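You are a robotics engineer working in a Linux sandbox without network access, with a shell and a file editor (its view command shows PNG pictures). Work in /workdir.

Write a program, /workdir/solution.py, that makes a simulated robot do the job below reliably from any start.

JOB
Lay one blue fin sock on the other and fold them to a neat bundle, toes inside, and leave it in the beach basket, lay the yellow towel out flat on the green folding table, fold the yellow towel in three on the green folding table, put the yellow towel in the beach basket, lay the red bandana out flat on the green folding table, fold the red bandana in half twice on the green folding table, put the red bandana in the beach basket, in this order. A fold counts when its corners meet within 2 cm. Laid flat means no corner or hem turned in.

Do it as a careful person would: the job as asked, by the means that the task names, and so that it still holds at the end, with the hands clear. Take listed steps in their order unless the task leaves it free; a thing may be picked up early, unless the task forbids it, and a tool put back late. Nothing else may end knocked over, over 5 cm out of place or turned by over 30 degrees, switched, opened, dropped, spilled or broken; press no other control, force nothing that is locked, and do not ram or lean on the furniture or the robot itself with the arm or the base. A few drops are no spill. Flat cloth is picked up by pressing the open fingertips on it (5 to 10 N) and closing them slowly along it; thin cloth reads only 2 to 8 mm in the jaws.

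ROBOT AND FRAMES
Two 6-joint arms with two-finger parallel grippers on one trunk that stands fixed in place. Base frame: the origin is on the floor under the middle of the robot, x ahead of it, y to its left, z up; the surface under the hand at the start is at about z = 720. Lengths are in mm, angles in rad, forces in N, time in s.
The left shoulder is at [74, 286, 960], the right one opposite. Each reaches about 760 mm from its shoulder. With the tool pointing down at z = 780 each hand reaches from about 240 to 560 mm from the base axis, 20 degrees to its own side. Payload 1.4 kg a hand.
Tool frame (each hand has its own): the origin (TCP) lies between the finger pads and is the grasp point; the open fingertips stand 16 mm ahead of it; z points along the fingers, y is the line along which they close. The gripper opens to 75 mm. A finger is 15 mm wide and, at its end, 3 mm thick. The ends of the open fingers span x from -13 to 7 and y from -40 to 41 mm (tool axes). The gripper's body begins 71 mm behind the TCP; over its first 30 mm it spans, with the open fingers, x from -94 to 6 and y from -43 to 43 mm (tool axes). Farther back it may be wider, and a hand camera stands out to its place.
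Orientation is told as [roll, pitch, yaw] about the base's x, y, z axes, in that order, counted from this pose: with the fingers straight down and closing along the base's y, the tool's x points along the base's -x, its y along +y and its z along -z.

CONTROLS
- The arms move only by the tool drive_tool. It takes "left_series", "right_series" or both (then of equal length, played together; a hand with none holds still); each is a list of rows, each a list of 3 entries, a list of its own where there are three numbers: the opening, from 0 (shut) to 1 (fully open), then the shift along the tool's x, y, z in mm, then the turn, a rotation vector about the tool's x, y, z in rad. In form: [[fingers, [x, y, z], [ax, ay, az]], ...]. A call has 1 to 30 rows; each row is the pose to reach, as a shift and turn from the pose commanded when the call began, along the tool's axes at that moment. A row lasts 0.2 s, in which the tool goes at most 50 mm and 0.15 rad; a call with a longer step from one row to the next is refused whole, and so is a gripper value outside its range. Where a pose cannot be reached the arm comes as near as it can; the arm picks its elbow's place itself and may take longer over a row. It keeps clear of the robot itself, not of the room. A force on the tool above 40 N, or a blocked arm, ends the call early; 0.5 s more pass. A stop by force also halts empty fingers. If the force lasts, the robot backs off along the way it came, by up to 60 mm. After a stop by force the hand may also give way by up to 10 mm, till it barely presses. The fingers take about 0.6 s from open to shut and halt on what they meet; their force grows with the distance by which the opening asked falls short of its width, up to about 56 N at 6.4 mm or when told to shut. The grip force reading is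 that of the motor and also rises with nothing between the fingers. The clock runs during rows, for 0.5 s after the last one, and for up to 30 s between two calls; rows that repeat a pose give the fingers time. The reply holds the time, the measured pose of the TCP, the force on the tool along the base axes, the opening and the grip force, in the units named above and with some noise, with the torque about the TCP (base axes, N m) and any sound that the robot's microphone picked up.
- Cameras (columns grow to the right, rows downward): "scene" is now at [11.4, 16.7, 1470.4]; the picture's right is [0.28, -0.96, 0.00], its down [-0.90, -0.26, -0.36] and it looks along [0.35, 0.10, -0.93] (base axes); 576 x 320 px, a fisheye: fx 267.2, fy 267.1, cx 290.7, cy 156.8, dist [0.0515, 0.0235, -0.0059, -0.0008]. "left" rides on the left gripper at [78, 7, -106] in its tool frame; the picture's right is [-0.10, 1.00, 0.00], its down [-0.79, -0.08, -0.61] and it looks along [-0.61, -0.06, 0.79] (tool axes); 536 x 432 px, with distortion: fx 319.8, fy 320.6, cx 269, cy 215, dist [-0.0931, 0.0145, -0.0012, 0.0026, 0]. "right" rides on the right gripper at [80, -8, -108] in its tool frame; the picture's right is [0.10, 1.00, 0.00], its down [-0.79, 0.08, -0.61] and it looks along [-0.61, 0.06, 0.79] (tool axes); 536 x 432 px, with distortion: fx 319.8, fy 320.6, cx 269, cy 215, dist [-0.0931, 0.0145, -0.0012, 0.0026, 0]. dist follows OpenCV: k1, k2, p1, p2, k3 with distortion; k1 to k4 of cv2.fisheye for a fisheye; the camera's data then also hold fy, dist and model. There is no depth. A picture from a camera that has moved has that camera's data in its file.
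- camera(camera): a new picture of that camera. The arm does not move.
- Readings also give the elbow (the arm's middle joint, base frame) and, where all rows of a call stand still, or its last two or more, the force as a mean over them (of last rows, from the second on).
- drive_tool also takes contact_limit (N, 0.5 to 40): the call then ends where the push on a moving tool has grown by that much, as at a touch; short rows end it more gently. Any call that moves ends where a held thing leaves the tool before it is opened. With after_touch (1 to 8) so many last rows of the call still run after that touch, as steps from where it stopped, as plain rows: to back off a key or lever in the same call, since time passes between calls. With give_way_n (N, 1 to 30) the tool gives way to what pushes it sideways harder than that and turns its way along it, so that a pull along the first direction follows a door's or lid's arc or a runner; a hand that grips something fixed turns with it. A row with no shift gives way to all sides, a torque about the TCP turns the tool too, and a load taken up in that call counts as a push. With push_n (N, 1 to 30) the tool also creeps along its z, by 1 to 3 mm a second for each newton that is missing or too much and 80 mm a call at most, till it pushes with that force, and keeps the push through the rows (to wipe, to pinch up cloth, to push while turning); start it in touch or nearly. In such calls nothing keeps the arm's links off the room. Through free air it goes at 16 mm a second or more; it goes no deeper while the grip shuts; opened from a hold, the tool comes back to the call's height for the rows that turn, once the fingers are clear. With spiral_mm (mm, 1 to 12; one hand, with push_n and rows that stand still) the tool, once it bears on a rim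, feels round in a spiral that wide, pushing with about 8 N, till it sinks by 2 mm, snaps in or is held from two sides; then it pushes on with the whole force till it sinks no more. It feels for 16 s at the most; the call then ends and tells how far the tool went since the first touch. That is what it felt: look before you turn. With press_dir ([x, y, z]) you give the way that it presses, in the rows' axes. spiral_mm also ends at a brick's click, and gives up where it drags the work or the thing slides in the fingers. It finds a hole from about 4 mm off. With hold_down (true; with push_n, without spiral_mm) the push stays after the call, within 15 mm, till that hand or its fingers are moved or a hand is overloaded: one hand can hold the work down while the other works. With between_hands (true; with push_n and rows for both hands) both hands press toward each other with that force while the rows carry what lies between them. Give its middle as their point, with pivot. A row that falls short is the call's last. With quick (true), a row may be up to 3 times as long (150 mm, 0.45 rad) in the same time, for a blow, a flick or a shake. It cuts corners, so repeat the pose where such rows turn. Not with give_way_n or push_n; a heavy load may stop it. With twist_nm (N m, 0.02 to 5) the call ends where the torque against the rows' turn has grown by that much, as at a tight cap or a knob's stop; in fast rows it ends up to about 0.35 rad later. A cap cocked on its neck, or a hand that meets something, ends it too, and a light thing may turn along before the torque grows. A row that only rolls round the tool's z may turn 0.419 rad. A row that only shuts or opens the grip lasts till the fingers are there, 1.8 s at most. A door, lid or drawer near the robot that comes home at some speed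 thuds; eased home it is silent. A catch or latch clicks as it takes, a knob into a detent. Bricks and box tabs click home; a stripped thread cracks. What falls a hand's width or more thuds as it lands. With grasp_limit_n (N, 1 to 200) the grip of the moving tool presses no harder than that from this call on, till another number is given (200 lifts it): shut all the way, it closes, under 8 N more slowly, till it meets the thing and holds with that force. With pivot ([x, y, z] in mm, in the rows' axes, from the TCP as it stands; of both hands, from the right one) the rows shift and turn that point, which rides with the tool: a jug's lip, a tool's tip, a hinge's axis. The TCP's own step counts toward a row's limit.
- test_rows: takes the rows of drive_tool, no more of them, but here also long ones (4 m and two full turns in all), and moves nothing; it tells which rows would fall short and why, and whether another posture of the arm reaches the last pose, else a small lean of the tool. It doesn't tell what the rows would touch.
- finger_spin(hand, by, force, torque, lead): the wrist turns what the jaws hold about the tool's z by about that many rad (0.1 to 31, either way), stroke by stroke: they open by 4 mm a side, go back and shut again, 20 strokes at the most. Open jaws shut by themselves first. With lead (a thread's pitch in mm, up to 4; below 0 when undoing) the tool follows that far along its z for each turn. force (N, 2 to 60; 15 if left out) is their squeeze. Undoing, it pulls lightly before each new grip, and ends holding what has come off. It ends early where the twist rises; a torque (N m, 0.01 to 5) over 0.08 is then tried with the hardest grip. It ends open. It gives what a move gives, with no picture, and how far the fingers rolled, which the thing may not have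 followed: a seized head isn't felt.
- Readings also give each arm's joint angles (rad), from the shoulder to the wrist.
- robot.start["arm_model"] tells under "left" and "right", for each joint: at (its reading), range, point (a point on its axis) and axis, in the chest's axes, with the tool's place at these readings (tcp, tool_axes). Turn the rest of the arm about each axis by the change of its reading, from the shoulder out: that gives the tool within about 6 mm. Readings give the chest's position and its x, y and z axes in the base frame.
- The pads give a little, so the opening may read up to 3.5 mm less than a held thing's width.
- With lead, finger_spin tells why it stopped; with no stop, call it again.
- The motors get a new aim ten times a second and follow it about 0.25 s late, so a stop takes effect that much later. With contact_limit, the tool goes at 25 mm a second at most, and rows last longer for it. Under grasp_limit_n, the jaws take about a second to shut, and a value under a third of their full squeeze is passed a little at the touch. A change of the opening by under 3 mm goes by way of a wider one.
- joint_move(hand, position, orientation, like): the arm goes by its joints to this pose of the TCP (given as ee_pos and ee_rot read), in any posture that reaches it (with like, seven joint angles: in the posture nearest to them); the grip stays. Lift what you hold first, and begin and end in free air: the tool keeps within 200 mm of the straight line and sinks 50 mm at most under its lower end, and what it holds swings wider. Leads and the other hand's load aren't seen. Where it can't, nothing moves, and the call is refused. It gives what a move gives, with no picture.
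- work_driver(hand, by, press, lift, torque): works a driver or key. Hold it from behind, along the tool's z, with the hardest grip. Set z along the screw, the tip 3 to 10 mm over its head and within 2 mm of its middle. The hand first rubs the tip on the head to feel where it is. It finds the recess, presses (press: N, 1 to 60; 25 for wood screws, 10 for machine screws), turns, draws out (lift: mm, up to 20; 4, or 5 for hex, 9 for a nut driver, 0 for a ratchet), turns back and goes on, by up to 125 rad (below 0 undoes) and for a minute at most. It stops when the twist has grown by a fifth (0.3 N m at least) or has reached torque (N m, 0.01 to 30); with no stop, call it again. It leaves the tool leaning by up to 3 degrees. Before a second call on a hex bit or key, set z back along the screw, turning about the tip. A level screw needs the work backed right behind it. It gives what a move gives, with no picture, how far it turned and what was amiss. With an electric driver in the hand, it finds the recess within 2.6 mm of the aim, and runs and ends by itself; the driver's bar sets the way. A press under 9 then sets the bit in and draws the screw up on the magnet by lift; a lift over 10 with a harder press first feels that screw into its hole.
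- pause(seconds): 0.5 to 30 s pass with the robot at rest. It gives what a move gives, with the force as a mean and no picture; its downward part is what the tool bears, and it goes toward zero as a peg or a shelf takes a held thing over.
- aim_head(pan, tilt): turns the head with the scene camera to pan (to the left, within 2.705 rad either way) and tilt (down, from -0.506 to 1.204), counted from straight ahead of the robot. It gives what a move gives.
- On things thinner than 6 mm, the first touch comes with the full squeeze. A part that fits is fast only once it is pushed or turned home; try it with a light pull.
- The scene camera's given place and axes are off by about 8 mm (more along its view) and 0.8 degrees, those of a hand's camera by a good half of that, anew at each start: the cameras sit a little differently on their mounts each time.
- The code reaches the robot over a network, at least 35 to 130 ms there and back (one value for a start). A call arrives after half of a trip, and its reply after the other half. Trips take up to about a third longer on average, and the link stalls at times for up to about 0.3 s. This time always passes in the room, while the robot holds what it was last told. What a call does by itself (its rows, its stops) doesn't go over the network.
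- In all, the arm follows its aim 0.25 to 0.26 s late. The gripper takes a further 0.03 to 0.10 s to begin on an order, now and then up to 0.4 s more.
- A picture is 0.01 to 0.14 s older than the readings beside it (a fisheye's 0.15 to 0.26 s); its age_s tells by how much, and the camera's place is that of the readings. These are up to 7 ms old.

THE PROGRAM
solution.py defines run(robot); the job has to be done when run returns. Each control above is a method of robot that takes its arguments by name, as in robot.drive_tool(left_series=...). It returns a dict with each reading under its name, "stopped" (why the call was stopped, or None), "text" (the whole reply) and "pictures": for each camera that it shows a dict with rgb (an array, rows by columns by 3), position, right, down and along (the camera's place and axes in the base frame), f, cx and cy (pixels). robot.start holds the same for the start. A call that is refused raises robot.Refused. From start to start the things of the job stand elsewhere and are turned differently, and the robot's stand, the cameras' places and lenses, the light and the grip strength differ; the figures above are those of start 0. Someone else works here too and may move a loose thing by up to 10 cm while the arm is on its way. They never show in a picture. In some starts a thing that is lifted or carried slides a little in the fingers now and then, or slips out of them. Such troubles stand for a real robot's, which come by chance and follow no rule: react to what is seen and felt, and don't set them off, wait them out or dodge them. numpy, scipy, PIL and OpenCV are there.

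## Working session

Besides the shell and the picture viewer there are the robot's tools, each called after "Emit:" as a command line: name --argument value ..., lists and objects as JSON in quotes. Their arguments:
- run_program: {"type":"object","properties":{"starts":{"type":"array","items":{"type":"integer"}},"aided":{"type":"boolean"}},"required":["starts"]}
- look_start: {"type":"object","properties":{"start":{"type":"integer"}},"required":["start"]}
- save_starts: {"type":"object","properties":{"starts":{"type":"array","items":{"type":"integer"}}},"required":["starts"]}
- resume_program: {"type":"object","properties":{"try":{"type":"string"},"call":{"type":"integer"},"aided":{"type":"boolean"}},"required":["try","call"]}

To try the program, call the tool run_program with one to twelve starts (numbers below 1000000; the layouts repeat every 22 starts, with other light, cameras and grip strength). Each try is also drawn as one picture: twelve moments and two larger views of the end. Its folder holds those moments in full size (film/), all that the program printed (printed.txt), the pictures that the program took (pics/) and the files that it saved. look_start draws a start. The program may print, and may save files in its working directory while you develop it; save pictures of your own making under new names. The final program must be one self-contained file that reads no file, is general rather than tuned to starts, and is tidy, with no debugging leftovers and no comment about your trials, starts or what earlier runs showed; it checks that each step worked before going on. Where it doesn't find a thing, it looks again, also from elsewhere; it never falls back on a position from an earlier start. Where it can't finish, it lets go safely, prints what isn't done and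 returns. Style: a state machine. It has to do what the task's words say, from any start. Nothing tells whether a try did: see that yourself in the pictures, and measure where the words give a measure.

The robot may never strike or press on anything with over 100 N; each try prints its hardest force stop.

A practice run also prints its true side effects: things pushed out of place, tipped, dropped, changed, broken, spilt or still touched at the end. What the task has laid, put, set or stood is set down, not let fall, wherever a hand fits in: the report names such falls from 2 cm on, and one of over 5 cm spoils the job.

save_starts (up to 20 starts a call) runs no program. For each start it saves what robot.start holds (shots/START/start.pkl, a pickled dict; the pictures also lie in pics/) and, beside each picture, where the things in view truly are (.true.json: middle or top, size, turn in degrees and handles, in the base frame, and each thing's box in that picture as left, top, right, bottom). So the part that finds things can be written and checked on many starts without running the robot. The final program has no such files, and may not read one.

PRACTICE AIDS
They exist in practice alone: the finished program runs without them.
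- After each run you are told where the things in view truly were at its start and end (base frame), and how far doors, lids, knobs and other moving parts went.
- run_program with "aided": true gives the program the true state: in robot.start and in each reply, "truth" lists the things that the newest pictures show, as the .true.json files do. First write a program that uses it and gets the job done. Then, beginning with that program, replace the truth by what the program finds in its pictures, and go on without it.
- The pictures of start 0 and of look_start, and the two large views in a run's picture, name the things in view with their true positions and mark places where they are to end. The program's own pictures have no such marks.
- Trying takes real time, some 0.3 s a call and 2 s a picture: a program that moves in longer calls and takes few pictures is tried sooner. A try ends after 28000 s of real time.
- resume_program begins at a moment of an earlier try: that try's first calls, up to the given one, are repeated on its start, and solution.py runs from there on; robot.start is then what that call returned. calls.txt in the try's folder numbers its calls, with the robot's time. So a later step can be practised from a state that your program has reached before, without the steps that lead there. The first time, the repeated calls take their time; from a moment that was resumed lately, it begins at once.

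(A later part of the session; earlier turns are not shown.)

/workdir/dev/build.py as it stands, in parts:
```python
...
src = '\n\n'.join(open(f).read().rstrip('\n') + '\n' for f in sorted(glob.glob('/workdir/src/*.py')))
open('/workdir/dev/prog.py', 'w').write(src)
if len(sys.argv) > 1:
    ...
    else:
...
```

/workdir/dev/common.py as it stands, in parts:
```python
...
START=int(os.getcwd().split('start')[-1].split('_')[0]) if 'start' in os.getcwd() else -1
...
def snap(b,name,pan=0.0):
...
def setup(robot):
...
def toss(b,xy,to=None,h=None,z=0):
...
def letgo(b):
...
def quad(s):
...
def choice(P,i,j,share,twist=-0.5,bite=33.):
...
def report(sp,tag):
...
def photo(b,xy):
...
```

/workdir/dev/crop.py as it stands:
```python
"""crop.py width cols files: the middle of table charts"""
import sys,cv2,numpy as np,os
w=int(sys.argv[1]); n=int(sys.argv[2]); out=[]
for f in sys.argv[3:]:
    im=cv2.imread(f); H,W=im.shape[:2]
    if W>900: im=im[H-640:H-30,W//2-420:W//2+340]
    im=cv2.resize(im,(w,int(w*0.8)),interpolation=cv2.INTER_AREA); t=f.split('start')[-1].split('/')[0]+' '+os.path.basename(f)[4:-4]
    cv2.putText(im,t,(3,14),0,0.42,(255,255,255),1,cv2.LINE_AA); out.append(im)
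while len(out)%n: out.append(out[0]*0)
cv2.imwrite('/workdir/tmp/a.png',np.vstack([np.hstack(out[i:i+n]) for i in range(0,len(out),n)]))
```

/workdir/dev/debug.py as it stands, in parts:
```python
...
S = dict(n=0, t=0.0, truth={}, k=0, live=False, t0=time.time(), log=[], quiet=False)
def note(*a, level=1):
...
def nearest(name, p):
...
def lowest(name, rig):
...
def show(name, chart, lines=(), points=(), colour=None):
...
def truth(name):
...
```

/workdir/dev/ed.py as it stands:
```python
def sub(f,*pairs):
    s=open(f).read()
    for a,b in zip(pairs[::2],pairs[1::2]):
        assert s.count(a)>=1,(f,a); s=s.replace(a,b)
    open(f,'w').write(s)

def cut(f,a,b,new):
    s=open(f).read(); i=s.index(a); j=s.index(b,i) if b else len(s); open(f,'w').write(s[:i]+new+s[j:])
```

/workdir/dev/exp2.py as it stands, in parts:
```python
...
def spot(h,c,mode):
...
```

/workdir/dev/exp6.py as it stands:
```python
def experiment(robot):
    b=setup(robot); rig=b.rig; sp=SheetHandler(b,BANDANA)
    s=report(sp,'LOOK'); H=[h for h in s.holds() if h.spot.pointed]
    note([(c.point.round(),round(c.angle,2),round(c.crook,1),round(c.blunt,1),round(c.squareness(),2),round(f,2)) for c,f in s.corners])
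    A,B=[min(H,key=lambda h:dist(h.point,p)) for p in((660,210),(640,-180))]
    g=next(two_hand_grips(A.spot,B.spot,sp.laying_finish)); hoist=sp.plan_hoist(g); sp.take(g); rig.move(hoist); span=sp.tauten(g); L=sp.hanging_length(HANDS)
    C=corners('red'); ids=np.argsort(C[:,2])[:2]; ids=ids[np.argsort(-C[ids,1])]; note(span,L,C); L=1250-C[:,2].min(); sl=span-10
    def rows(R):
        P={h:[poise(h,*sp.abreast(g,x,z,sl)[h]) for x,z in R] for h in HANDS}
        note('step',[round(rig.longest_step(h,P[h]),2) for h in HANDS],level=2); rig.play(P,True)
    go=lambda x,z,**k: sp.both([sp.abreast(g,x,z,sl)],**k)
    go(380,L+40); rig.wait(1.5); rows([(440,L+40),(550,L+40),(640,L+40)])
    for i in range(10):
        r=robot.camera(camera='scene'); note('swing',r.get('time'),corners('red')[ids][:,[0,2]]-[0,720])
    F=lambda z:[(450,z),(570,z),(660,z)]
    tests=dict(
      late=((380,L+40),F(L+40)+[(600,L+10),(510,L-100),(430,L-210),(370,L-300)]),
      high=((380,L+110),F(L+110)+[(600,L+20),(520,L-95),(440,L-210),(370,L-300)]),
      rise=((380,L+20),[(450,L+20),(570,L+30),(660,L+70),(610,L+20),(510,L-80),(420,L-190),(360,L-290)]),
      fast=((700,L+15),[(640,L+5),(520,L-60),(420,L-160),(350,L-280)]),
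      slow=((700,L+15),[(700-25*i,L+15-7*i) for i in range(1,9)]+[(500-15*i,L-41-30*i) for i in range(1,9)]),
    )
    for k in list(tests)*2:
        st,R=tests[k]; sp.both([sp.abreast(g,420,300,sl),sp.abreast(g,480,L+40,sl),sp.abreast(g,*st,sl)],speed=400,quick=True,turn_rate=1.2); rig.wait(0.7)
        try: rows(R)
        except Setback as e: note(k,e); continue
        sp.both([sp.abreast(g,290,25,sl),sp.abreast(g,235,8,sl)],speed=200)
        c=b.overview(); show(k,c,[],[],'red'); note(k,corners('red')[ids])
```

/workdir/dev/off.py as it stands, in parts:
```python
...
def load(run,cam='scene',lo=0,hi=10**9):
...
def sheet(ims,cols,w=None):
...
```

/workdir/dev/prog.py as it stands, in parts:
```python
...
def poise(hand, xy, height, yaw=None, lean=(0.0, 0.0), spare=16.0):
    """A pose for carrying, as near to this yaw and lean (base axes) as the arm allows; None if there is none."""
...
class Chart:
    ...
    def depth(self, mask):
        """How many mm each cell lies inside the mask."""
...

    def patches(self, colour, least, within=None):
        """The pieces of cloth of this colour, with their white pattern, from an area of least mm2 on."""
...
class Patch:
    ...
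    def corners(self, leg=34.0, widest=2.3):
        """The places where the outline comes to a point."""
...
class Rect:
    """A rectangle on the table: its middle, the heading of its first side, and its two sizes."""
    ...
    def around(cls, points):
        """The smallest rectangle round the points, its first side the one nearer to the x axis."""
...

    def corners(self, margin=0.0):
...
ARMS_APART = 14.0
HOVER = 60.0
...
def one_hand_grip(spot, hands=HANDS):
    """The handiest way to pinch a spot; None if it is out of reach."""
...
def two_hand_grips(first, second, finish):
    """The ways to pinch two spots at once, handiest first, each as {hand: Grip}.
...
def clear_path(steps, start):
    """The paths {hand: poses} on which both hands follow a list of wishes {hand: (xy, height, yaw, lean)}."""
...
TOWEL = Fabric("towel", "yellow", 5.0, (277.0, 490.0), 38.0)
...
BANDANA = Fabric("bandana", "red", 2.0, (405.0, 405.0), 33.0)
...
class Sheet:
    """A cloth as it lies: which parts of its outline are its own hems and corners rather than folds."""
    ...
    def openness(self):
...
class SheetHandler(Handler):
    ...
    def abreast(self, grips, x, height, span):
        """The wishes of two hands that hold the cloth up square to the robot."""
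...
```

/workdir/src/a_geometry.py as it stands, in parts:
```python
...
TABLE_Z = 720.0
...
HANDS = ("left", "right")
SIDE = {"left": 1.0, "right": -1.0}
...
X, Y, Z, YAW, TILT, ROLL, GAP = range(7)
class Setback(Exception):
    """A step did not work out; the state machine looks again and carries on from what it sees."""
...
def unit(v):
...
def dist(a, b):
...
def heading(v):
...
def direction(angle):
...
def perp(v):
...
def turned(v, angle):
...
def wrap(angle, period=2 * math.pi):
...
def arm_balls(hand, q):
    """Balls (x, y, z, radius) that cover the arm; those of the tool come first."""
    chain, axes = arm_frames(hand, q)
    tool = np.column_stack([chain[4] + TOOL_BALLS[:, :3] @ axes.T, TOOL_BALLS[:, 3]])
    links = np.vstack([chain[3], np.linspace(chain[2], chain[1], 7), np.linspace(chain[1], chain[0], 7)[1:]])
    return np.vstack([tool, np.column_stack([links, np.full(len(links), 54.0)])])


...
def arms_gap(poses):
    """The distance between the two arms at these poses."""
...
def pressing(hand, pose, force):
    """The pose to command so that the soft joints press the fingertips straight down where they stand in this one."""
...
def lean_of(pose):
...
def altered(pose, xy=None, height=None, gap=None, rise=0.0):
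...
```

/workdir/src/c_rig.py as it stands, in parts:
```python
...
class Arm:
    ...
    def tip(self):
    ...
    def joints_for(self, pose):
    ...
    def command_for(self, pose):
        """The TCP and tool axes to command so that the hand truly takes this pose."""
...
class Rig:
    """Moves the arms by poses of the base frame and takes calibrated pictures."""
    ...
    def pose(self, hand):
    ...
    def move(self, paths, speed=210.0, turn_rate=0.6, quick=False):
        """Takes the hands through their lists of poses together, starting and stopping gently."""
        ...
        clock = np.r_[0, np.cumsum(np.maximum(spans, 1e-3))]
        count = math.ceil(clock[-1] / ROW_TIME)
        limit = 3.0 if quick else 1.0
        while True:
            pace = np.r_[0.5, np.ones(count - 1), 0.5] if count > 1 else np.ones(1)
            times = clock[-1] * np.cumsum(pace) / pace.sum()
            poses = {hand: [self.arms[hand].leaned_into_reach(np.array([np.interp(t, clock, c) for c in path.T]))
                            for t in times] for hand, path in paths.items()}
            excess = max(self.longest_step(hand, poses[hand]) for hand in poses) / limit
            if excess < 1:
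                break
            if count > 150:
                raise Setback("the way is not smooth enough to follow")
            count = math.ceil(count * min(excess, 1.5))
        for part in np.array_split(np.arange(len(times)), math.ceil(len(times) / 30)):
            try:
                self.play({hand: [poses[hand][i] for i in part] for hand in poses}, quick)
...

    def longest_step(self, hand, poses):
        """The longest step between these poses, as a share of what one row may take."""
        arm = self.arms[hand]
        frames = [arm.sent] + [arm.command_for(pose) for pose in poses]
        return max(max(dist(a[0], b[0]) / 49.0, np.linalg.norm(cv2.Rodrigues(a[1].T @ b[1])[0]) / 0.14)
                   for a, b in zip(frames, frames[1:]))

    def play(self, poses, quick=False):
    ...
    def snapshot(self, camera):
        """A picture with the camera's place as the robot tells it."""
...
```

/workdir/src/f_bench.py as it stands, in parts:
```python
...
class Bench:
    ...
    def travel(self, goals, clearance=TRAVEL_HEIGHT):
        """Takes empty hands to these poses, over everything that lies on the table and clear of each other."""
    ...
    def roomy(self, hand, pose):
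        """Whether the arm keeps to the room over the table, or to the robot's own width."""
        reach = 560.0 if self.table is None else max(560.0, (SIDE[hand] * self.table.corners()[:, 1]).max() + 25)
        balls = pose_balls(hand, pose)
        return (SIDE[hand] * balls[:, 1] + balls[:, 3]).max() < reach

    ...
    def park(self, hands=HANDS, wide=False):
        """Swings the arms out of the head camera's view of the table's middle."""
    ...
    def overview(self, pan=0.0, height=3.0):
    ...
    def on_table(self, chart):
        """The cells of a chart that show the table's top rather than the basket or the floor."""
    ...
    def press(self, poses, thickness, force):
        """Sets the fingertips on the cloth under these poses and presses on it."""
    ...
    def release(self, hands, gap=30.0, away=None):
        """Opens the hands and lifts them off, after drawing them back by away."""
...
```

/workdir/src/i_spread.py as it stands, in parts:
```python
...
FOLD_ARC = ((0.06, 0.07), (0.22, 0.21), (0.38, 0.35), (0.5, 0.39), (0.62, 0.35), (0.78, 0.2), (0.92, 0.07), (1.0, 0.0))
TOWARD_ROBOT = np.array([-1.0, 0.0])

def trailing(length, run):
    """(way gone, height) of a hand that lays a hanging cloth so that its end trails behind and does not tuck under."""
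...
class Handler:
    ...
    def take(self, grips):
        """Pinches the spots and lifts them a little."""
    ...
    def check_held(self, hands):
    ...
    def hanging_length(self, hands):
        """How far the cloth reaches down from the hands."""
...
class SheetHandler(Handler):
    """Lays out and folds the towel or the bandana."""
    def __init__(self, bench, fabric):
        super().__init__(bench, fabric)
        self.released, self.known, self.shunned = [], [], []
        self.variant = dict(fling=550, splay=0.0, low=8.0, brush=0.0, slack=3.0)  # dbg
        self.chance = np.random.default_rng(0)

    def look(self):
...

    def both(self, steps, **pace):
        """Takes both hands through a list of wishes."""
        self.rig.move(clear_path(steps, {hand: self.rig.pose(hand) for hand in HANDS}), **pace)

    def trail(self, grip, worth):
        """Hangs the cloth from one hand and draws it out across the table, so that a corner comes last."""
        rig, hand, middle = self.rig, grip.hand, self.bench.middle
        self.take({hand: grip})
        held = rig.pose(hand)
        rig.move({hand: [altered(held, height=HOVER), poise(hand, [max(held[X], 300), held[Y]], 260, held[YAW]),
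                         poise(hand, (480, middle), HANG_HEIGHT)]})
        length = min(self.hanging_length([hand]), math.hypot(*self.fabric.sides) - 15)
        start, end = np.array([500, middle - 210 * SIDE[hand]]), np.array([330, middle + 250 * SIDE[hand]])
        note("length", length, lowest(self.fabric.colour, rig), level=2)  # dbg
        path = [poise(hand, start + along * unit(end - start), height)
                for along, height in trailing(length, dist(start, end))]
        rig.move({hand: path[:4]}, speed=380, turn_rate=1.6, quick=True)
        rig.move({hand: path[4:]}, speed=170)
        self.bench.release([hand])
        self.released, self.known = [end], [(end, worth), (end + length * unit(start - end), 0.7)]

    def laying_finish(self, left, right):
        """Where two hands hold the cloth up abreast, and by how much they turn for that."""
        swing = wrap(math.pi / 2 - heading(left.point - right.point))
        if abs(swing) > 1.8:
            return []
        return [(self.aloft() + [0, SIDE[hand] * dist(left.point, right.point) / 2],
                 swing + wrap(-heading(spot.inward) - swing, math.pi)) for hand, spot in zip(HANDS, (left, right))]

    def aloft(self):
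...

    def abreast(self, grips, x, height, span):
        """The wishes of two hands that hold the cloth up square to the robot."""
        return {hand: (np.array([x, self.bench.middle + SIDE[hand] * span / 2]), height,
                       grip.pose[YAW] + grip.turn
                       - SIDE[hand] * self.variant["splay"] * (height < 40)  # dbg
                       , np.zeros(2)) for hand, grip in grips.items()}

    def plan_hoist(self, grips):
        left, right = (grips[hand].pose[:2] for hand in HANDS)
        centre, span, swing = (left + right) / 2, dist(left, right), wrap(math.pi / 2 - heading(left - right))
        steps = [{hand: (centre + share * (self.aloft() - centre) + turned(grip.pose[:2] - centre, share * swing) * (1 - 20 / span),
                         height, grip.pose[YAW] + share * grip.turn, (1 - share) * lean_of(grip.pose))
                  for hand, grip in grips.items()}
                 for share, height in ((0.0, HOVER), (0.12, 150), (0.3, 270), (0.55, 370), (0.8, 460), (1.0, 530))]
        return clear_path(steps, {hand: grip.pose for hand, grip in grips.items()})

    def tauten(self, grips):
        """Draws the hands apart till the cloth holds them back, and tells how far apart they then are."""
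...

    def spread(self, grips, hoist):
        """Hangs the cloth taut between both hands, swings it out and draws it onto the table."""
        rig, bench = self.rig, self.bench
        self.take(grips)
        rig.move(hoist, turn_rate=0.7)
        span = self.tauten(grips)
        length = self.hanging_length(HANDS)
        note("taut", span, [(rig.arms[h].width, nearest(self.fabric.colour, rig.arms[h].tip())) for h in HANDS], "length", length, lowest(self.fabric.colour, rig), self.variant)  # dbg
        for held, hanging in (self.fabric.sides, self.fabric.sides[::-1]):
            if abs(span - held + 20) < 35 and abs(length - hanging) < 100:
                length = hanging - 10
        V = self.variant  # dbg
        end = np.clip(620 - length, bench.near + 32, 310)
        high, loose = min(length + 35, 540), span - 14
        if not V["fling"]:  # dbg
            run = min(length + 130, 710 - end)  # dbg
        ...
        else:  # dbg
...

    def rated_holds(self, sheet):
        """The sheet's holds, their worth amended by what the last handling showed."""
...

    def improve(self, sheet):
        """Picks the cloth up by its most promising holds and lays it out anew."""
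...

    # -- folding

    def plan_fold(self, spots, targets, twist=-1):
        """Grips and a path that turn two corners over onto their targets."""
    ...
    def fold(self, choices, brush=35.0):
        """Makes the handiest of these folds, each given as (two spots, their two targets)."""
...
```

Emit:
resume_program --try "012_start6" --call 176 --aided true

```text
start 6: the program ran to its end; ended at 402 s after 66 calls; force stops 0; side effects: bandana is still touched; picture: runs/019_start6/film.png
truly, at the start (base frame, mm): beach basket top [477.0, -447.0, 724.0], turned -92.0 degrees; blue fin sock middle [380.0, 26.0, 723.0], its own corners (two of the hem, then the upper outer ends) [[229.0, 134.0, 726.0], [343.0, -50.0, 722.0], [566.0, -33.0, 723.0], [556.0, 42.0, 726.0]], the middle of its top edge [359.0, 47.0, 722.0], 100% lying open; blue fin sock middle [375.0, -151.0, 723.0], its own corners (two of the hem, then the upper outer ends) [[254.0, -9.0, 726.0], [320.0, -215.0, 722.0], [541.0, -253.0, 723.0], [549.0, -178.0, 726.0]], the middle of its top edge [359.0, -125.0, 722.0], 100% lying open; yellow towel middle [391.0, 384.0, 742.0], its own corners [[342.0, 403.0, 723.0], [410.0, 524.0, 723.0], [455.0, 465.0, 731.0], [322.0, 236.0, 734.0]], 25% lying open; green folding table top [500.0, -40.0, 720.0], turned -90.0 degrees; red bandana middle [680.0, 348.0, 756.0], its own corners [[709.0, 350.0, 721.0], [583.0, 249.0, 729.0], [731.0, 330.0, 728.0], [754.0, 475.0, 721.0]], 13% lying open
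truly, at the end (base frame, mm): yellow towel middle [298.0, 487.0, 747.0], its own corners [[265.0, 568.0, 723.0], [297.0, 561.0, 669.0], [313.0, 572.0, 781.0], [235.0, 393.0, 723.0]], 19% lying open; green folding table top [500.0, -40.0, 720.0], turned -90.0 degrees; red bandana middle [388.0, -14.0, 724.0], its own corners [[245.0, 164.0, 725.0], [571.0, 189.0, 734.0], [575.0, -215.0, 721.0], [249.0, -148.0, 761.0]], 82% lying open; beach basket middle [475.0, -449.0, 740.0], turned -91.0 degrees
```

```bash
cd /workdir && R=$(ls -d runs/* | tail -1); dev/lg $R/log.txt; python3 dev/crop.py 380 5 $(ls $R/dbg/*.jpg | tail -10)
```

```text
[2 330s] anchor left True [0.39 0.27 -0.03]
[3 331s] anchor right True [0.05 -0 -0.82]
[6 333s] LOOK open 0.86 flat False [0.33 0.61 0.29 0.48] [377 385 280 347] [418 398] 0.91
[6 333s] [[626 -186] 2.06 2.1 4.9 0.16 0.33 [658 213] 1.62 1.0 4.3 0.82 0.61 [263 179] 1.6 2.3 5.6 0.54 0.29 [270 -149] 2.11 1.6 2.3 0.16 0.48]
[13 343s] PINCH bandana 0.00 [True -0.26 0.5 1.7 1.7 #0:8 True 0.0 0.5 2.4 2.4 #3:34]
[17 349s] 357.92 472.00 [[452 168 1248] [433 174 875] [382 -169 887] [424 -167 1267]]
[21 354s] swing None [[691 46] [652 52]]
[22 354s] swing None [[709 50] [650 53]]
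[23 354s] swing None [[719 52] [649 55]]
[24 354s] swing None [[724 53] [648 57]]
[25 354s] swing None [[729 55] [638 60]]
[26 354s] swing None [[734 56] [622 61]]
[27 354s] swing None [[730 55] [604 61]]
[28 354s] swing None [[718 53] [587 60]]
[29 354s] swing None [[700 49] [572 60]]
[30 354s] swing None [[664 42] [551 61]]
[32 358s] late a move was refused: row 5 steps farther than a row can; nothing moved
[34 361s] high a move was refused: row 4 steps farther than a row can; nothing moved
[36 365s] rise a move was refused: row 5 steps farther than a row can; nothing moved
[38 368s] fast a move was refused: row 2 steps farther than a row can; nothing moved
[44 378s] slow [[580 176 725] [553 -146 724]]
[46 382s] late a move was refused: row 5 steps farther than a row can; nothing moved
[48 385s] high a move was refused: row 4 steps farther than a row can; nothing moved
[50 388s] rise a move was refused: row 5 steps farther than a row can; nothing moved
[52 392s] fast a move was refused: row 2 steps farther than a row can; nothing moved
[58 402s] slow [[571 189 734] [575 -215 721]]
[58 402s] real 216.73
```

View /workdir/tmp/a.png

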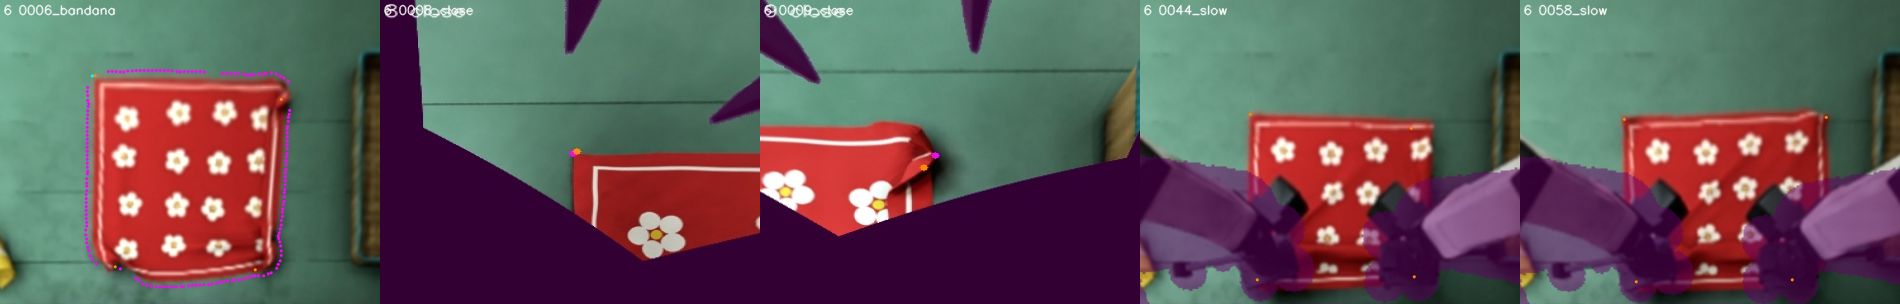

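```bash
cd /workdir && grep step runs/019_start6/full.txt | head -5; python3 - <<'E'
import sys; sys.path.insert(0,'/workdir/dev')
from ed import *
f='dev/exp6.py'
cut(f,'    go=lambda','    for k in list','''    F=lambda z:[(440,z),(570,z),(670,z)]
    tests=dict(
      late=((360,L+40),F(L+40)+[(620,L+15),(535,L-75),(460,L-170),(390,L-260)]),
      high=((360,L+90),F(L+90)+[(620,L+10),(545,L-80),(470,L-170),(400,L-260)]),
      early=((360,L+25),F(L+25)+[(620,L-40),(545,L-120),(470,L-200),(400,L-280)]),
      fast=((700,L+15),[(640,L+5),(540,L-50),(450,L-135),(380,L-235),(340,L-300)]),
      slow=((720,L+10),[(720-25*i,L+10-9*i) for i in range(1,7)]+[(570-25*i,L-44-30*i) for i in range(1,9)]),
    )
''')
sub(f,"P={h:[poise(h,*sp.abreast(g,x,z,sl)[h])","P={h:[poise(h,*sp.abreast(g,x,z,sl)[h][:3],np.array([z/450,0]))")
E
python3 dev/build.py dev/exp6.py
```

```text
[19 353s] step [np.float64(2.17), np.float64(2.23)]
[32 358s] step [np.float64(4.01), np.float64(4.01)]
[32 358s] late a move was refused: row 5 steps farther than a row can; nothing moved
[34 361s] step [np.float64(4.01), np.float64(3.44)]
[34 361s] high a move was refused: row 4 steps farther than a row can; nothing moved
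```

Emit:
resume_program --try "012_start6" --call 176 --aided true

```text
start 6: the program ran to its end; ended at 425 s after 71 calls; force stops 0; side effects: bandana is still touched; picture: runs/020_start6/film.png
truly, at the start (base frame, mm): beach basket top [477.0, -447.0, 724.0], turned -92.0 degrees; blue fin sock middle [380.0, 26.0, 723.0], its own corners (two of the hem, then the upper outer ends) [[229.0, 134.0, 726.0], [343.0, -50.0, 722.0], [566.0, -33.0, 723.0], [556.0, 42.0, 726.0]], the middle of its top edge [359.0, 47.0, 722.0], 100% lying open; blue fin sock middle [375.0, -151.0, 723.0], its own corners (two of the hem, then the upper outer ends) [[254.0, -9.0, 726.0], [320.0, -215.0, 722.0], [541.0, -253.0, 723.0], [549.0, -178.0, 726.0]], the middle of its top edge [359.0, -125.0, 722.0], 100% lying open; yellow towel middle [391.0, 384.0, 742.0], its own corners [[342.0, 403.0, 723.0], [410.0, 524.0, 723.0], [455.0, 465.0, 731.0], [322.0, 236.0, 734.0]], 25% lying open; green folding table top [500.0, -40.0, 720.0], turned -90.0 degrees; red bandana middle [680.0, 348.0, 756.0], its own corners [[709.0, 350.0, 721.0], [583.0, 249.0, 729.0], [731.0, 330.0, 728.0], [754.0, 475.0, 721.0]], 13% lying open
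truly, at the end (base frame, mm): yellow towel middle [298.0, 487.0, 747.0], its own corners [[265.0, 568.0, 723.0], [297.0, 561.0, 669.0], [313.0, 572.0, 781.0], [235.0, 393.0, 723.0]], 19% lying open; green folding table top [500.0, -40.0, 720.0], turned -90.0 degrees; red bandana middle [402.0, -18.0, 723.0], its own corners [[255.0, 158.0, 755.0], [598.0, 183.0, 730.0], [549.0, -203.0, 721.0], [247.0, -143.0, 756.0]], 84% lying open; beach basket middle [475.0, -449.0, 740.0], turned -91.0 degrees
```

```bash
cd /workdir && R=$(ls -d runs/* | tail -1); dev/lg $R/log.txt | tail -12; python3 dev/crop.py 380 5 $(ls $R/dbg/*.jpg | tail -10)
```

```text
[23 358s] 355.26 448.00 [[435 170 1260] [446 154 862] [384 -208 903] [427 -163 1265]]
[29 367s] late [[602 164 721] [590 -239 730]]
[31 370s] high a move was refused: row 1 steps farther than a row can; nothing moved
[33 374s] early a move was refused: row 1 steps farther than a row can; nothing moved
[39 381s] fast [[612 160 722] [573 -214 721]]
[45 392s] slow [[599 177 724] [546 -213 721]]
[51 400s] late [[621 152 723] [576 -184 725]]
[53 404s] high a move was refused: row 1 steps farther than a row can; nothing moved
[55 407s] early a move was refused: row 1 steps farther than a row can; nothing moved
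[61 415s] fast [[611 170 730] [582 -179 727]]
[67 425s] slow [[598 183 730] [549 -203 721]]
[67 425s] real 290.54
```

View /workdir/tmp/a.png

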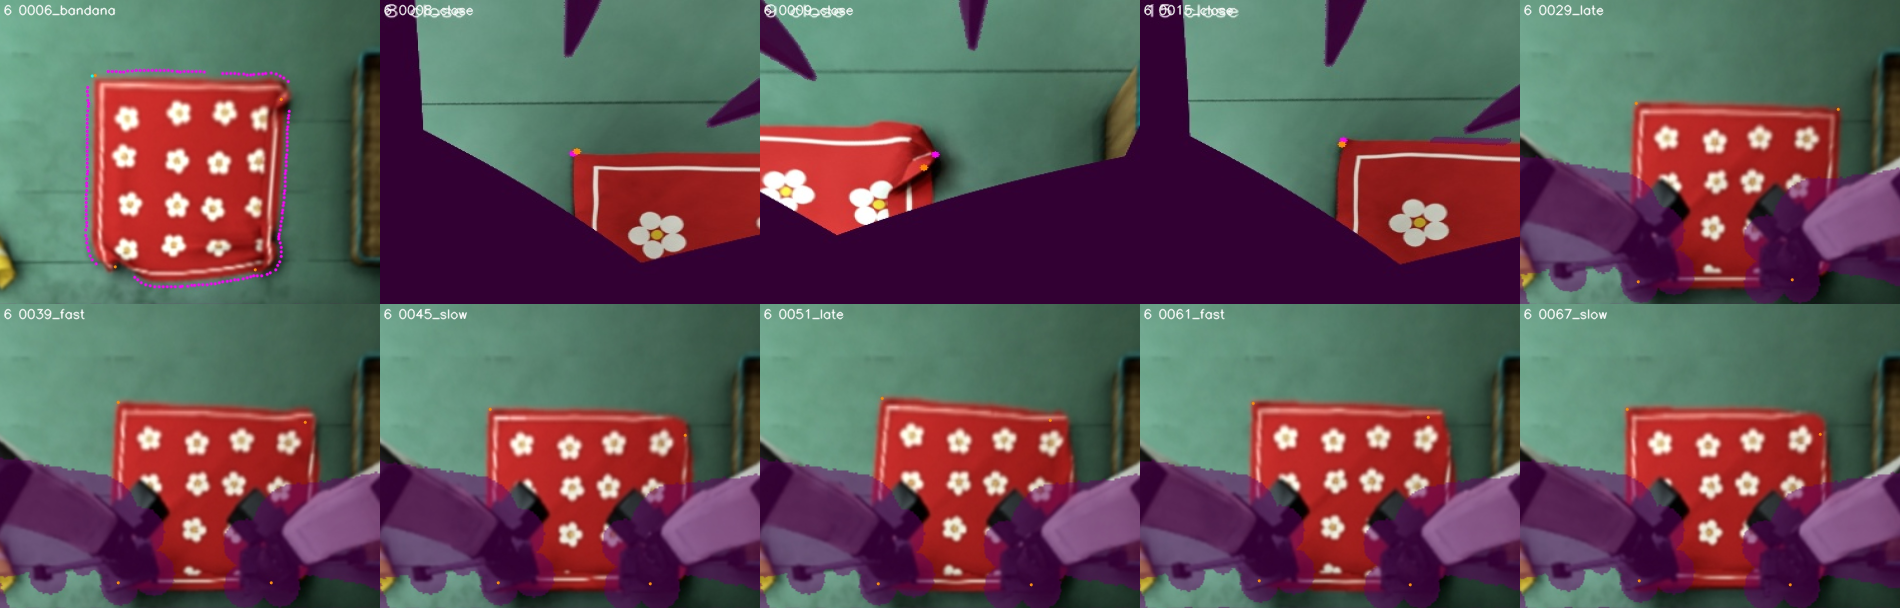

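```bash
cd /workdir && cat > tmp/e.py <<'E'
import sys,re; sys.path.insert(0,'/workdir/dev')
from ed import *
sub('src/a_geometry.py','np.column_stack([links, np.full(len(links), 54.0)])','np.column_stack([links, [54, 74] + [66] * 5 + [72] * 7])')
sub('src/f_bench.py','(SIDE[hand] * balls[:, 1] + balls[:, 3]).max() < reach','(SIDE[hand] * balls[:, 1] + np.minimum(balls[:, 3], 54)).max() < reach')
f='src/i_spread.py'
cut(f,'    def both(self','    def trail(self','''    def both(self, steps, **pace):
        """Takes both hands through a list of wishes."""
        self.rig.move(clear_path(steps, {hand: self.rig.pose(hand) for hand in HANDS}), **pace)

''')
cut(f,'    def abreast(self','    def plan_hoist','''    def abreast(self, grips, x, height, span):
        """The wishes of two hands that hold the cloth up square to the robot."""
        return {hand: (np.array([x, self.bench.middle + SIDE[hand] * span / 2]), height,
                       grip.pose[YAW] + grip.turn
                       - SIDE[hand] * self.variant["splay"] * (height < 40)  # dbg
                       , np.array([max(0.0, height - 40) / 430, -SIDE[hand] * np.clip((340 - span) / 300, 0, 0.5)]))
                for hand, grip in grips.items()}

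''')
sub(f,'if abs(swing) > 1.8:','if abs(swing) > 1.2:',
'''        return clear_path(steps, {hand: grip.pose for hand, grip in grips.items()})

    def tauten''','''        steps[-1] = self.abreast(grips, self.aloft()[0], 530, span - 20)
        hoist = clear_path(steps, {hand: grip.pose for hand, grip in grips.items()})
        clear_path([self.abreast(grips, x, height, span - 20) for x, height in ((670, 450), (460, 220), (self.bench.near + 40, 8))],
                   {hand: hoist[hand][-1] for hand in HANDS})
        return hoist

    def tauten''')
cut(f,'    def spread(self','    def rated_holds','''    def swing_out(self, grips, span, length):
        """Swings the hanging cloth away from the robot and draws it back, so that its hem lands trailing."""
        V = self.variant  # dbg
        end, high = np.clip(625 - length, self.bench.near + 40, 310), min(length + 40, 540)
        self.both([self.abreast(grips, 440, max(0.75 * high, self.rig.pose("left")[Z] - TABLE_Z - 20), span - 12),
                   self.abreast(grips, 360, high, span - 12)], speed=330, turn_rate=1.0, quick=True)
        marks = [(440, high), (570, high), (670, high), (620, high - 25)]
        marks += list(zip((535, 460, 390), np.linspace(high - 25, max(0.2 * length, length - 270), 4)[1:]))
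        self.rig.sweep(clear_path([self.abreast(grips, *mark, span - 12) for mark in marks],
                                  {hand: self.rig.pose(hand) for hand in HANDS}))
        self.both([self.abreast(grips, end + 45, 25, span - 3), self.abreast(grips, end, V["low"], span - 3)], speed=160)
        self.check_held(HANDS)

    def spread(self, grips, hoist):
        """Hangs the cloth taut between both hands and lays it out, again if its far corners do not land free."""
        rig, bench = self.rig, self.bench
        self.take(grips)
        rig.move(hoist, turn_rate=0.7)
        span = self.tauten(grips)
        length, tries = self.hanging_length(HANDS), 1
        note("taut", span, [(rig.arms[h].width, nearest(self.fabric.colour, rig.arms[h].tip())) for h in HANDS], "length", length, lowest(self.fabric.colour, rig), "flip", [int(turned(g.spot.inward, g.turn)[0] < 0) for g in grips.values()], list(self.variant.values()))  # dbg
        for held, hanging in (self.fabric.sides, self.fabric.sides[::-1]):
            if 0.8 * held < span < 1.04 * held and length > 0.8 * hanging:
                length, tries = min(length, hanging - 10), 3
        for attempt in range(tries):
            self.swing_out(grips, span, length)
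            if attempt + 1 < tries:
                chart = bench.overview()
                sheets = [Sheet(patch, self.fabric) for patch in chart.patches(self.fabric.colour, 3000, bench.on_table(chart))]
                note("  lay", [round(f, 2) for c, f in sheets[0].corners]); show("held", chart, [], [], self.fabric.colour)  # dbg
                if sum(freedom > 0.5 for sheet in sheets for _, freedom in sheet.corners) >= 2:
                    break
        self.released = [rig.pose(hand)[:2] for hand in HANDS]
        rig.snapshot("left")  # dbg
        bench.release(HANDS, away={hand: self.variant["brush"] * unit([-1, SIDE[hand]]) for hand in HANDS})

''')
cut(f,'    def improve(self','    # -- folding','''    def ranked_pairs(self, sheet, holds):
        pairs = []
        for pair in itertools.combinations(holds, 2):
            again = all(any(dist(hold.point, place) < 55 for place in self.released) for hold in pair)
            pairs.append((sheet.promise(*pair) * self.chance.uniform(0.85, 1.15) * (0.4 if again else 1.0), pair))
        least = 0.04 if self.released else 0.5
        return sorted((pair for pair in pairs if pair[0] > least), key=lambda pair: -pair[0])[:40]

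    def plan_spread(self, pair):
        for grips in itertools.islice(two_hand_grips(pair[0].spot, pair[1].spot, self.laying_finish), 3):
            try:
                return grips, self.plan_hoist(grips)
            except Setback:
                continue
        return None

    def improve(self, sheet):
        """Picks the cloth up by its most promising holds and lays it out anew, or first turns them to the hands."""
        holds = self.rated_holds(sheet)
        pairs = self.ranked_pairs(sheet, holds)
        for promise, pair in pairs + [(0.0, None)] * bool(pairs):
            if promise < 0.6 * pairs[0][0] and self.slides < 2 and sheet.openness() > 0.42:
                self.slides += 1
                return self.present(sheet.patch, *(hold.point for hold in pairs[0][1]))
            plan = pair and self.plan_spread(pair)
            if plan:
                note("pair", promise, pairs[0][0], [round(h.worth, 2) for h in pair], [np.r_[g.pose[:2].round(), g.pose[3:5], g.turn] for g in plan[0].values()])  # dbg
                self.shunned += [hold.point for hold in pair]
                self.spread(*plan)
                worths = {hold.spot: hold.worth for hold in pair}
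                self.known = [(place, worths[plan[0][hand].spot]) for hand, place in zip(HANDS, self.released)]
                self.shunned, self.slides = [], 0
                return None
        for hold in sorted(holds, key=lambda hold: -hold.worth):
            grip = one_hand_grip(hold.spot)
            if grip:
                note("single", hold.worth, grip.hand, grip.pose[[0, 1, 3, 4]])  # dbg
                self.shunned.append(hold.point)
                self.trail(grip, hold.worth)
                self.shunned, self.slides = [], 0
                return None
        raise Setback(f"the {self.fabric.name} lies out of reach")

    # -- sliding

    def present(self, patch, first, second):
        """Slides the cloth to the middle of the table, turned so that these two points lie abreast."""
        turn = wrap(math.pi / 2 - heading(first - second), math.pi)
        ring, between = (turned(points - patch.centre, turn) for points in (patch.outline, (first + second) / 2))
        nearest_x = np.clip(600 - np.ptp(ring[:, 0]), self.bench.near + 42, 290)
        self.slide(patch, np.array([nearest_x - ring[:, 0].min(), self.bench.middle - between[1]]), turn)

    def plan_slide(self, patch, goal, turn):
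        """Paths for two hands that press on the cloth far apart and take it along; None if there are none."""
        cells = patch.chart.grid[patch.chart.depth(patch.mask) > 42] - patch.centre
        for slant, share in itertools.product((0.0, 0.3, -0.3, 0.6, -0.6), (0.85, 1.0, 0.7)) if len(cells) else ():
            line = direction(math.pi / 2 - turn / 2 + slant)
            arms = {hand: share * cells[np.argmax(SIDE[hand] * cells @ line - 0.3 * abs(cells @ perp(line)))] for hand in HANDS}
            steps = [{hand: (patch.centre + done * (goal - patch.centre) + turned(arm, done * turn), self.fabric.thickness / 2,
                             (done - 0.5) * turn, np.zeros(2)) for hand, arm in arms.items()} for done in np.linspace(0, 1, 9)]
            pairs = [{hand: poise(hand, *wishes[hand]) for hand in HANDS} for wishes in steps]
            if all(pose is not None and dist(lean_of(pose), 0) < 0.7 for pair in pairs for pose in pair.values()) and all(
                    arms_gap(pair) > ARMS_APART for pair in pairs):
                return {hand: [altered(pair[hand], gap=55) for pair in pairs] for hand in HANDS}
        return None

    def slide(self, patch, goal, turn):
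        """Slides the lying cloth under the fingertips so that its centre comes to the goal, or as near as they get it."""
        for shift, twist in ((1.0, 1.0), (1.0, 0.6), (1.0, 0.3), (0.5, 0.3), (1.0, 0.0)):
            aim = patch.centre + shift * (goal - patch.centre)
            paths = self.plan_slide(patch, aim, twist * turn)
            if paths:
                break
        else:
            raise Setback(f"the {self.fabric.name} cannot be slid from where it lies")
        note("slide", patch.centre, goal, turn, shift, twist, [np.r_[p[0][:2], p[-1][:2]].round() for p in paths.values()])  # dbg
        self.bench.travel({hand: altered(path[0], height=HOVER) for hand, path in paths.items()})
        self.bench.press({hand: path[0] for hand, path in paths.items()}, self.fabric.thickness, SLIDE_FORCE)
        self.rig.move({hand: [pressing(hand, pose, SLIDE_FORCE) for pose in path] for hand, path in paths.items()}, speed=80)
        self.rig.move({hand: [path[-1], altered(path[-1], height=HOVER)] for hand, path in paths.items()}, speed=130)

        def moved(place):
            return aim + turned(place - patch.centre, twist * turn)

        self.released, self.shunned = list(map(moved, self.released)), list(map(moved, self.shunned))
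        self.known = [(moved(place), worth) for place, worth in self.known]

''')
sub(f,'self.released, self.known, self.shunned = [], [], []','self.released, self.known, self.shunned, self.slides = [], [], [], 0','dict(fling=550, splay=0.0, low=8.0, brush=0.0, slack=3.0)','dict(splay=0.0, low=8.0, brush=0.0)','TOWARD_ROBOT = np.array([-1.0, 0.0])','SLIDE_FORCE = 3.0')
sub('src/c_rig.py','''    def longest_step(self, hand, poses):
        """The longest step between these poses, as a share of what one row may take."""
        arm = self.arms[hand]
        frames = [arm.sent] + [arm.command_for(pose) for pose in poses]
        return max(max(dist(a[0], b[0]) / 49.0, np.linalg.norm(cv2.Rodrigues(a[1].T @ b[1])[0]) / 0.14)
                   for a, b in zip(frames, frames[1:]))
''','''    def sweep(self, paths):
        """Takes the hands swiftly through their poses, one to a row wherever a row goes so far."""
        steps = np.max([self.step_sizes(hand, path) for hand, path in paths.items()], axis=0)
        marks = np.concatenate([i + np.linspace(0, 1, math.ceil(step / 2.95) + 1)[1:] for i, step in enumerate(steps)])
        note("sweep", steps, level=2)  # dbg
        self.play({hand: list(np.transpose([np.interp(marks, range(len(path) + 1), column)
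                                            for column in np.vstack([self.pose(hand), path]).T]))
                   for hand, path in paths.items()}, quick=True)

    def step_sizes(self, hand, poses):
        """The steps to and between these poses, as shares of what one row may take."""
        arm = self.arms[hand]
        frames = [arm.sent] + [arm.command_for(pose) for pose in poses]
        return [max(dist(a[0], b[0]) / 49.0, np.linalg.norm(cv2.Rodrigues(a[1].T @ b[1])[0]) / 0.14)
                for a, b in zip(frames, frames[1:])]
''','max(self.longest_step(hand, poses[hand]) for hand in poses)','max(max(self.step_sizes(hand, poses[hand])) for hand in poses)')
E
python3 tmp/e.py; rm dev/cache/18.pkl; cat > dev/exp3.py <<'E'
def do_fold(sp,tag,pick,share,rng):
    fab=sp.fabric
    for k in range(4):
        s=sp.look(); Q=quad(s); R=Rect.around(s.patch.outline)
        if R.size[1]>1.15*R.size[0]: sp.present(s.patch,Q[0],Q[1]); report(sp,'SLID'); continue
        tw,br=rng.choice([0,-0.5,-0.5,-0.9]),rng.choice([0,35])
        c=choice(Q,*pick,share,tw,fab.bite+4*(tag=='FOLD2' and fab is BANDANA))
        if abs(R.angle)>0.45 or not sp.plan_fold(*c): sp.present(s.patch,Q[0],Q[3]); report(sp,'SLID'); continue
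        C=corners(fab.colour); ids=[dist(C[:,:2],Q[i]).argmin() for i in pick]
        sp.fold([c],br); s=report(sp,tag); C=corners(fab.colour)
        note('VARIANT',fab.name,tag,tw,br,[np.r_[(C[i,:2]-t)@p.outward,(C[i,:2]-t)@perp(p.outward),C[i,2]-720].round() for i,p,t in zip(ids,*c[:2])])
        photo(sp.bench,s.patch.centre); return
    raise Setback('no fold')
def experiment(robot):
    b=setup(robot); rig=b.rig; snap(b,'s'); rng=np.random.default_rng(START)
    fab=TOWEL if START in(11,10,12,18,1,7) else BANDANA
    for t in debug.truth('blue'): toss(b,np.array(t['centre'][:2])-[0,15])
    if fab is BANDANA: toss(b,np.array(debug.truth('yellow')[0]['centre'][:2]),np.array([310,b.table.corners()[2][1]-110]),'left',10)
    else:
        try: toss(b,np.array(debug.truth('red')[0]['centre'][:2])-[30,20],np.array([620,b.table.corners()[2][1]-110]),'left',5)
        except Exception as e: note('toss',e)
    sp=SheetHandler(b,fab)
    for it in range(30):
        try:
            s=report(sp,'LOOK')
            if debug.S['t']>600: break
            C=corners(fab.colour); d=np.sort(dist(C,np.roll(C,1,0)))
            if not (debug.truth(fab.colour)[0]['lies_open']>0.94 and (d>np.repeat(fab.sides,2)-25).all()):
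                sp.variant=dict(splay=rng.choice([0,0.6]),low=rng.choice([6,16]),brush=rng.choice([0,35])); sp.improve(s); continue
            if fab is TOWEL: do_fold(sp,'FOLD1',(0,3),2/3-0.02,rng); do_fold(sp,'FOLD2',(1,2),0.99,rng)
            else: do_fold(sp,'FOLD1',(1,2),1,rng); do_fold(sp,'FOLD2',(1,2),1,rng)
            break
        except Setback as e:
            note('SETBACK',e); letgo(b)
E
python3 dev/build.py dev/exp3.py; cat > tmp/t8.py <<'E'
import sys; sys.path.insert(0,'/workdir/dev')
from off import *
import time
class FakeRobot:
    class Refused(Exception): pass
    start=pickle.load(open('/workdir/shots/6/start.pkl','rb'))
def fake_rig():
    rig=Rig(FakeRobot())
    def play(poses,quick=False):
        for h,p in poses.items():
            assert max(rig.step_sizes(h,p))<(3.06 if quick else 1.02),rig.step_sizes(h,p)
            a=rig.arms[h]; a.pose=p[-1]; a.sent=a.command_for(p[-1]); a.joints=a.joints_for(p[-1]); a.width=max(2,p[-1][GAP])
        rig.t+=0.2*len(p)+0.6
    rig.t=0; rig.play=play; rig.anchor=lambda h:None; rig.snapshot=lambda h:None; rig.wait=lambda s:None
    return rig
if __name__=='__main__':
  for run,fab in(('012_start6',BANDANA),('012_start14',BANDANA),('012_start12',TOWEL),('012_start10',TOWEL)):
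    ns=[int(f.split('_')[-2]) for f in sorted(glob.glob(f'/workdir/runs/{run}/dbg/*{fab.name}.jpg'))][:7]
    for n,v,b,T in load('/workdir/runs/'+run):
        if n not in ns: continue
        b.rig=fake_rig(); b.park(); sp=SheetHandler(b,fab); c=chart(v,b); s=Sheet(c.patches(fab.colour,3000,b.on_table(c))[0],fab)
        sp.closer=lambda h,s:s; sp.hanging_length=lambda h:400; b.overview=lambda:c; sp.released=[np.zeros(2)]*(n!=ns[0])
        sp.tauten=lambda g:dist(*(b.rig.pose(h)[:2] for h in HANDS))+20
        t=time.time(); debug.S['n']=n
        try: sp.improve(s)
        except Setback as e: print('SETBACK',e)
        print('   ',run,n,round(time.time()-t,1),round(b.rig.t))
E
python3 tmp/t8.py 2>&1 | dev/lg | grep -v "PINCH\|width\|taut\| lay"
```

```text
[24 0s] single 0.28 left [628.64 256.99 0.04 0.4 ]
 012_start6 24 0.1 22
[42 0s] pair 0.11 0.11 [np.float320.45 np.float320.45] [[365  236  -1.02 0  -0.55] [378  -77  0.52 0  1.05]]
 012_start6 42 0.2 22
[68 0s] pair 0.83 0.83 [0.56 0.94] [[501  112  -1.16 0  -0.41] [305  -192  -0.16 0  1.73]]
 012_start6 68 0.2 23
[86 0s] pair 0.70 0.71 [1.01 np.float320.45] [[519  100  -1.16 0.1  -0.41] [339  -172  0.69 0  0.88]]
 012_start6 86 0.2 22
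[130 0s] pair 1.48 1.48 [0.46 0.99] [[279  288  0.25 0  -1.82] [523  -12  1.42 0.4  -0.11]]
 012_start6 130 0.4 37
[154 0s] slide [404.16 -8.15] [411.59 18.01] 1.42 1.00 1.00 [[497 98 320 125] [286 -94 479 -112]]
 012_start6 154 0.1 12
[177 0s] slide [459.19 24.16] [445.44 -16.42] 1.50 1.00 1.00 [[592 149 331 125] [330 -94 554 -154]]
 012_start6 177 0.2 12
[24 0s] single 1.05 left [491.3 190.18 -0.7 0 ]
 012_start14 24 0.1 21
[42 0s] pair 0.16 0.16 [0.47 np.float320.45] [[317  250  0.71 0  0.86] [498  -103  1.19 0  0.38]]
 012_start14 42 0.4 35
[63 0s] pair 1.55 1.55 [0.76 0.98] [[486  63  -1.28 0.1  -0.3 ] [286  -235  0.68 0  0.89]]
 012_start14 63 0.3 22
[91 0s] pair 3.56 3.56 [1.12 0.96] [[623  96  -1.02 0.6  -0.29] [457  -269  0.22 0  1.35]]
 012_start14 91 0.3 23
[116 0s] pair 0.77 0.77 [1.05 0.46] [[509  206  -0.67 0  -0.9 ] [512  -187  0.63 0  0.94]]
 012_start14 116 0.4 34
[136 0s] pair 0.22 0.31 [0.35 0.83] [[594  72  -0.69 0.5  2.26] [232  -66  -0.79 -0.2  2.37]]
 012_start14 136 0.4 37
[159 0s] pair 0.16 0.16 [0.51 np.float320.45] [[366  189  -0.37 0  -1.2 ] [274  -165  0.95 0  0.62]]
 012_start14 159 0.4 35
[88 0s] single 0.59 left [359.91 241.94 -0.08 0 ]
 012_start12 88 0.1 21
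[105 0s] pair 0.49 0.49 [0.93 1.13] [[284  263  0.51 0  -2.08] [573  -187  0.15 0.3  -1.72]]
 012_start12 105 0.2 23
[132 0s] pair 0.71 0.71 [1.15 1.15] [[488  137  -1.34 0  -0.23] [495  -129  1.33 0  0.24]]
 012_start12 132 0.5 24
[169 0s] single 0.32 right [554.23 -33.06 -0.05 0.4 ]
 012_start12 169 0.1 22
[188 0s] pair 0.07 0.07 [0.44 0.42] [[258  84  -1.27 0  -0.04] [367  -98  -0.5  0  -0.81]]
 012_start12 188 0.4 24
[206 0s] pair 0.16 0.16 [0.69 0.44] [[456  241  -1.04 0  -0.53] [406  -24  1.36 0  0.21]]
 012_start12 206 0.4 35
[233 0s] pair 0.15 0.15 [0.57 0.58] [[387  99  -1.54 0  -0.03] [512  -168  0.98 0  0.59]]
 012_start12 233 0.2 22
[33 0s] single 0.30 left [390.39 360.37 0.81 0 ]
 012_start10 33 0.1 22
[50 0s] pair 0.27 0.27 [0.75 0.32] [[293  260  0.89 0  0.68] [438  -141  -1.01 0  -0.56]]
 012_start10 50 0.4 32
[84 0s] slide [456.68 -45.56] [446 -1.72] -1.53 1.00 1.00 [[279 42 526 179] [594 -133 364 -142]]
 012_start10 84 0.2 13
```

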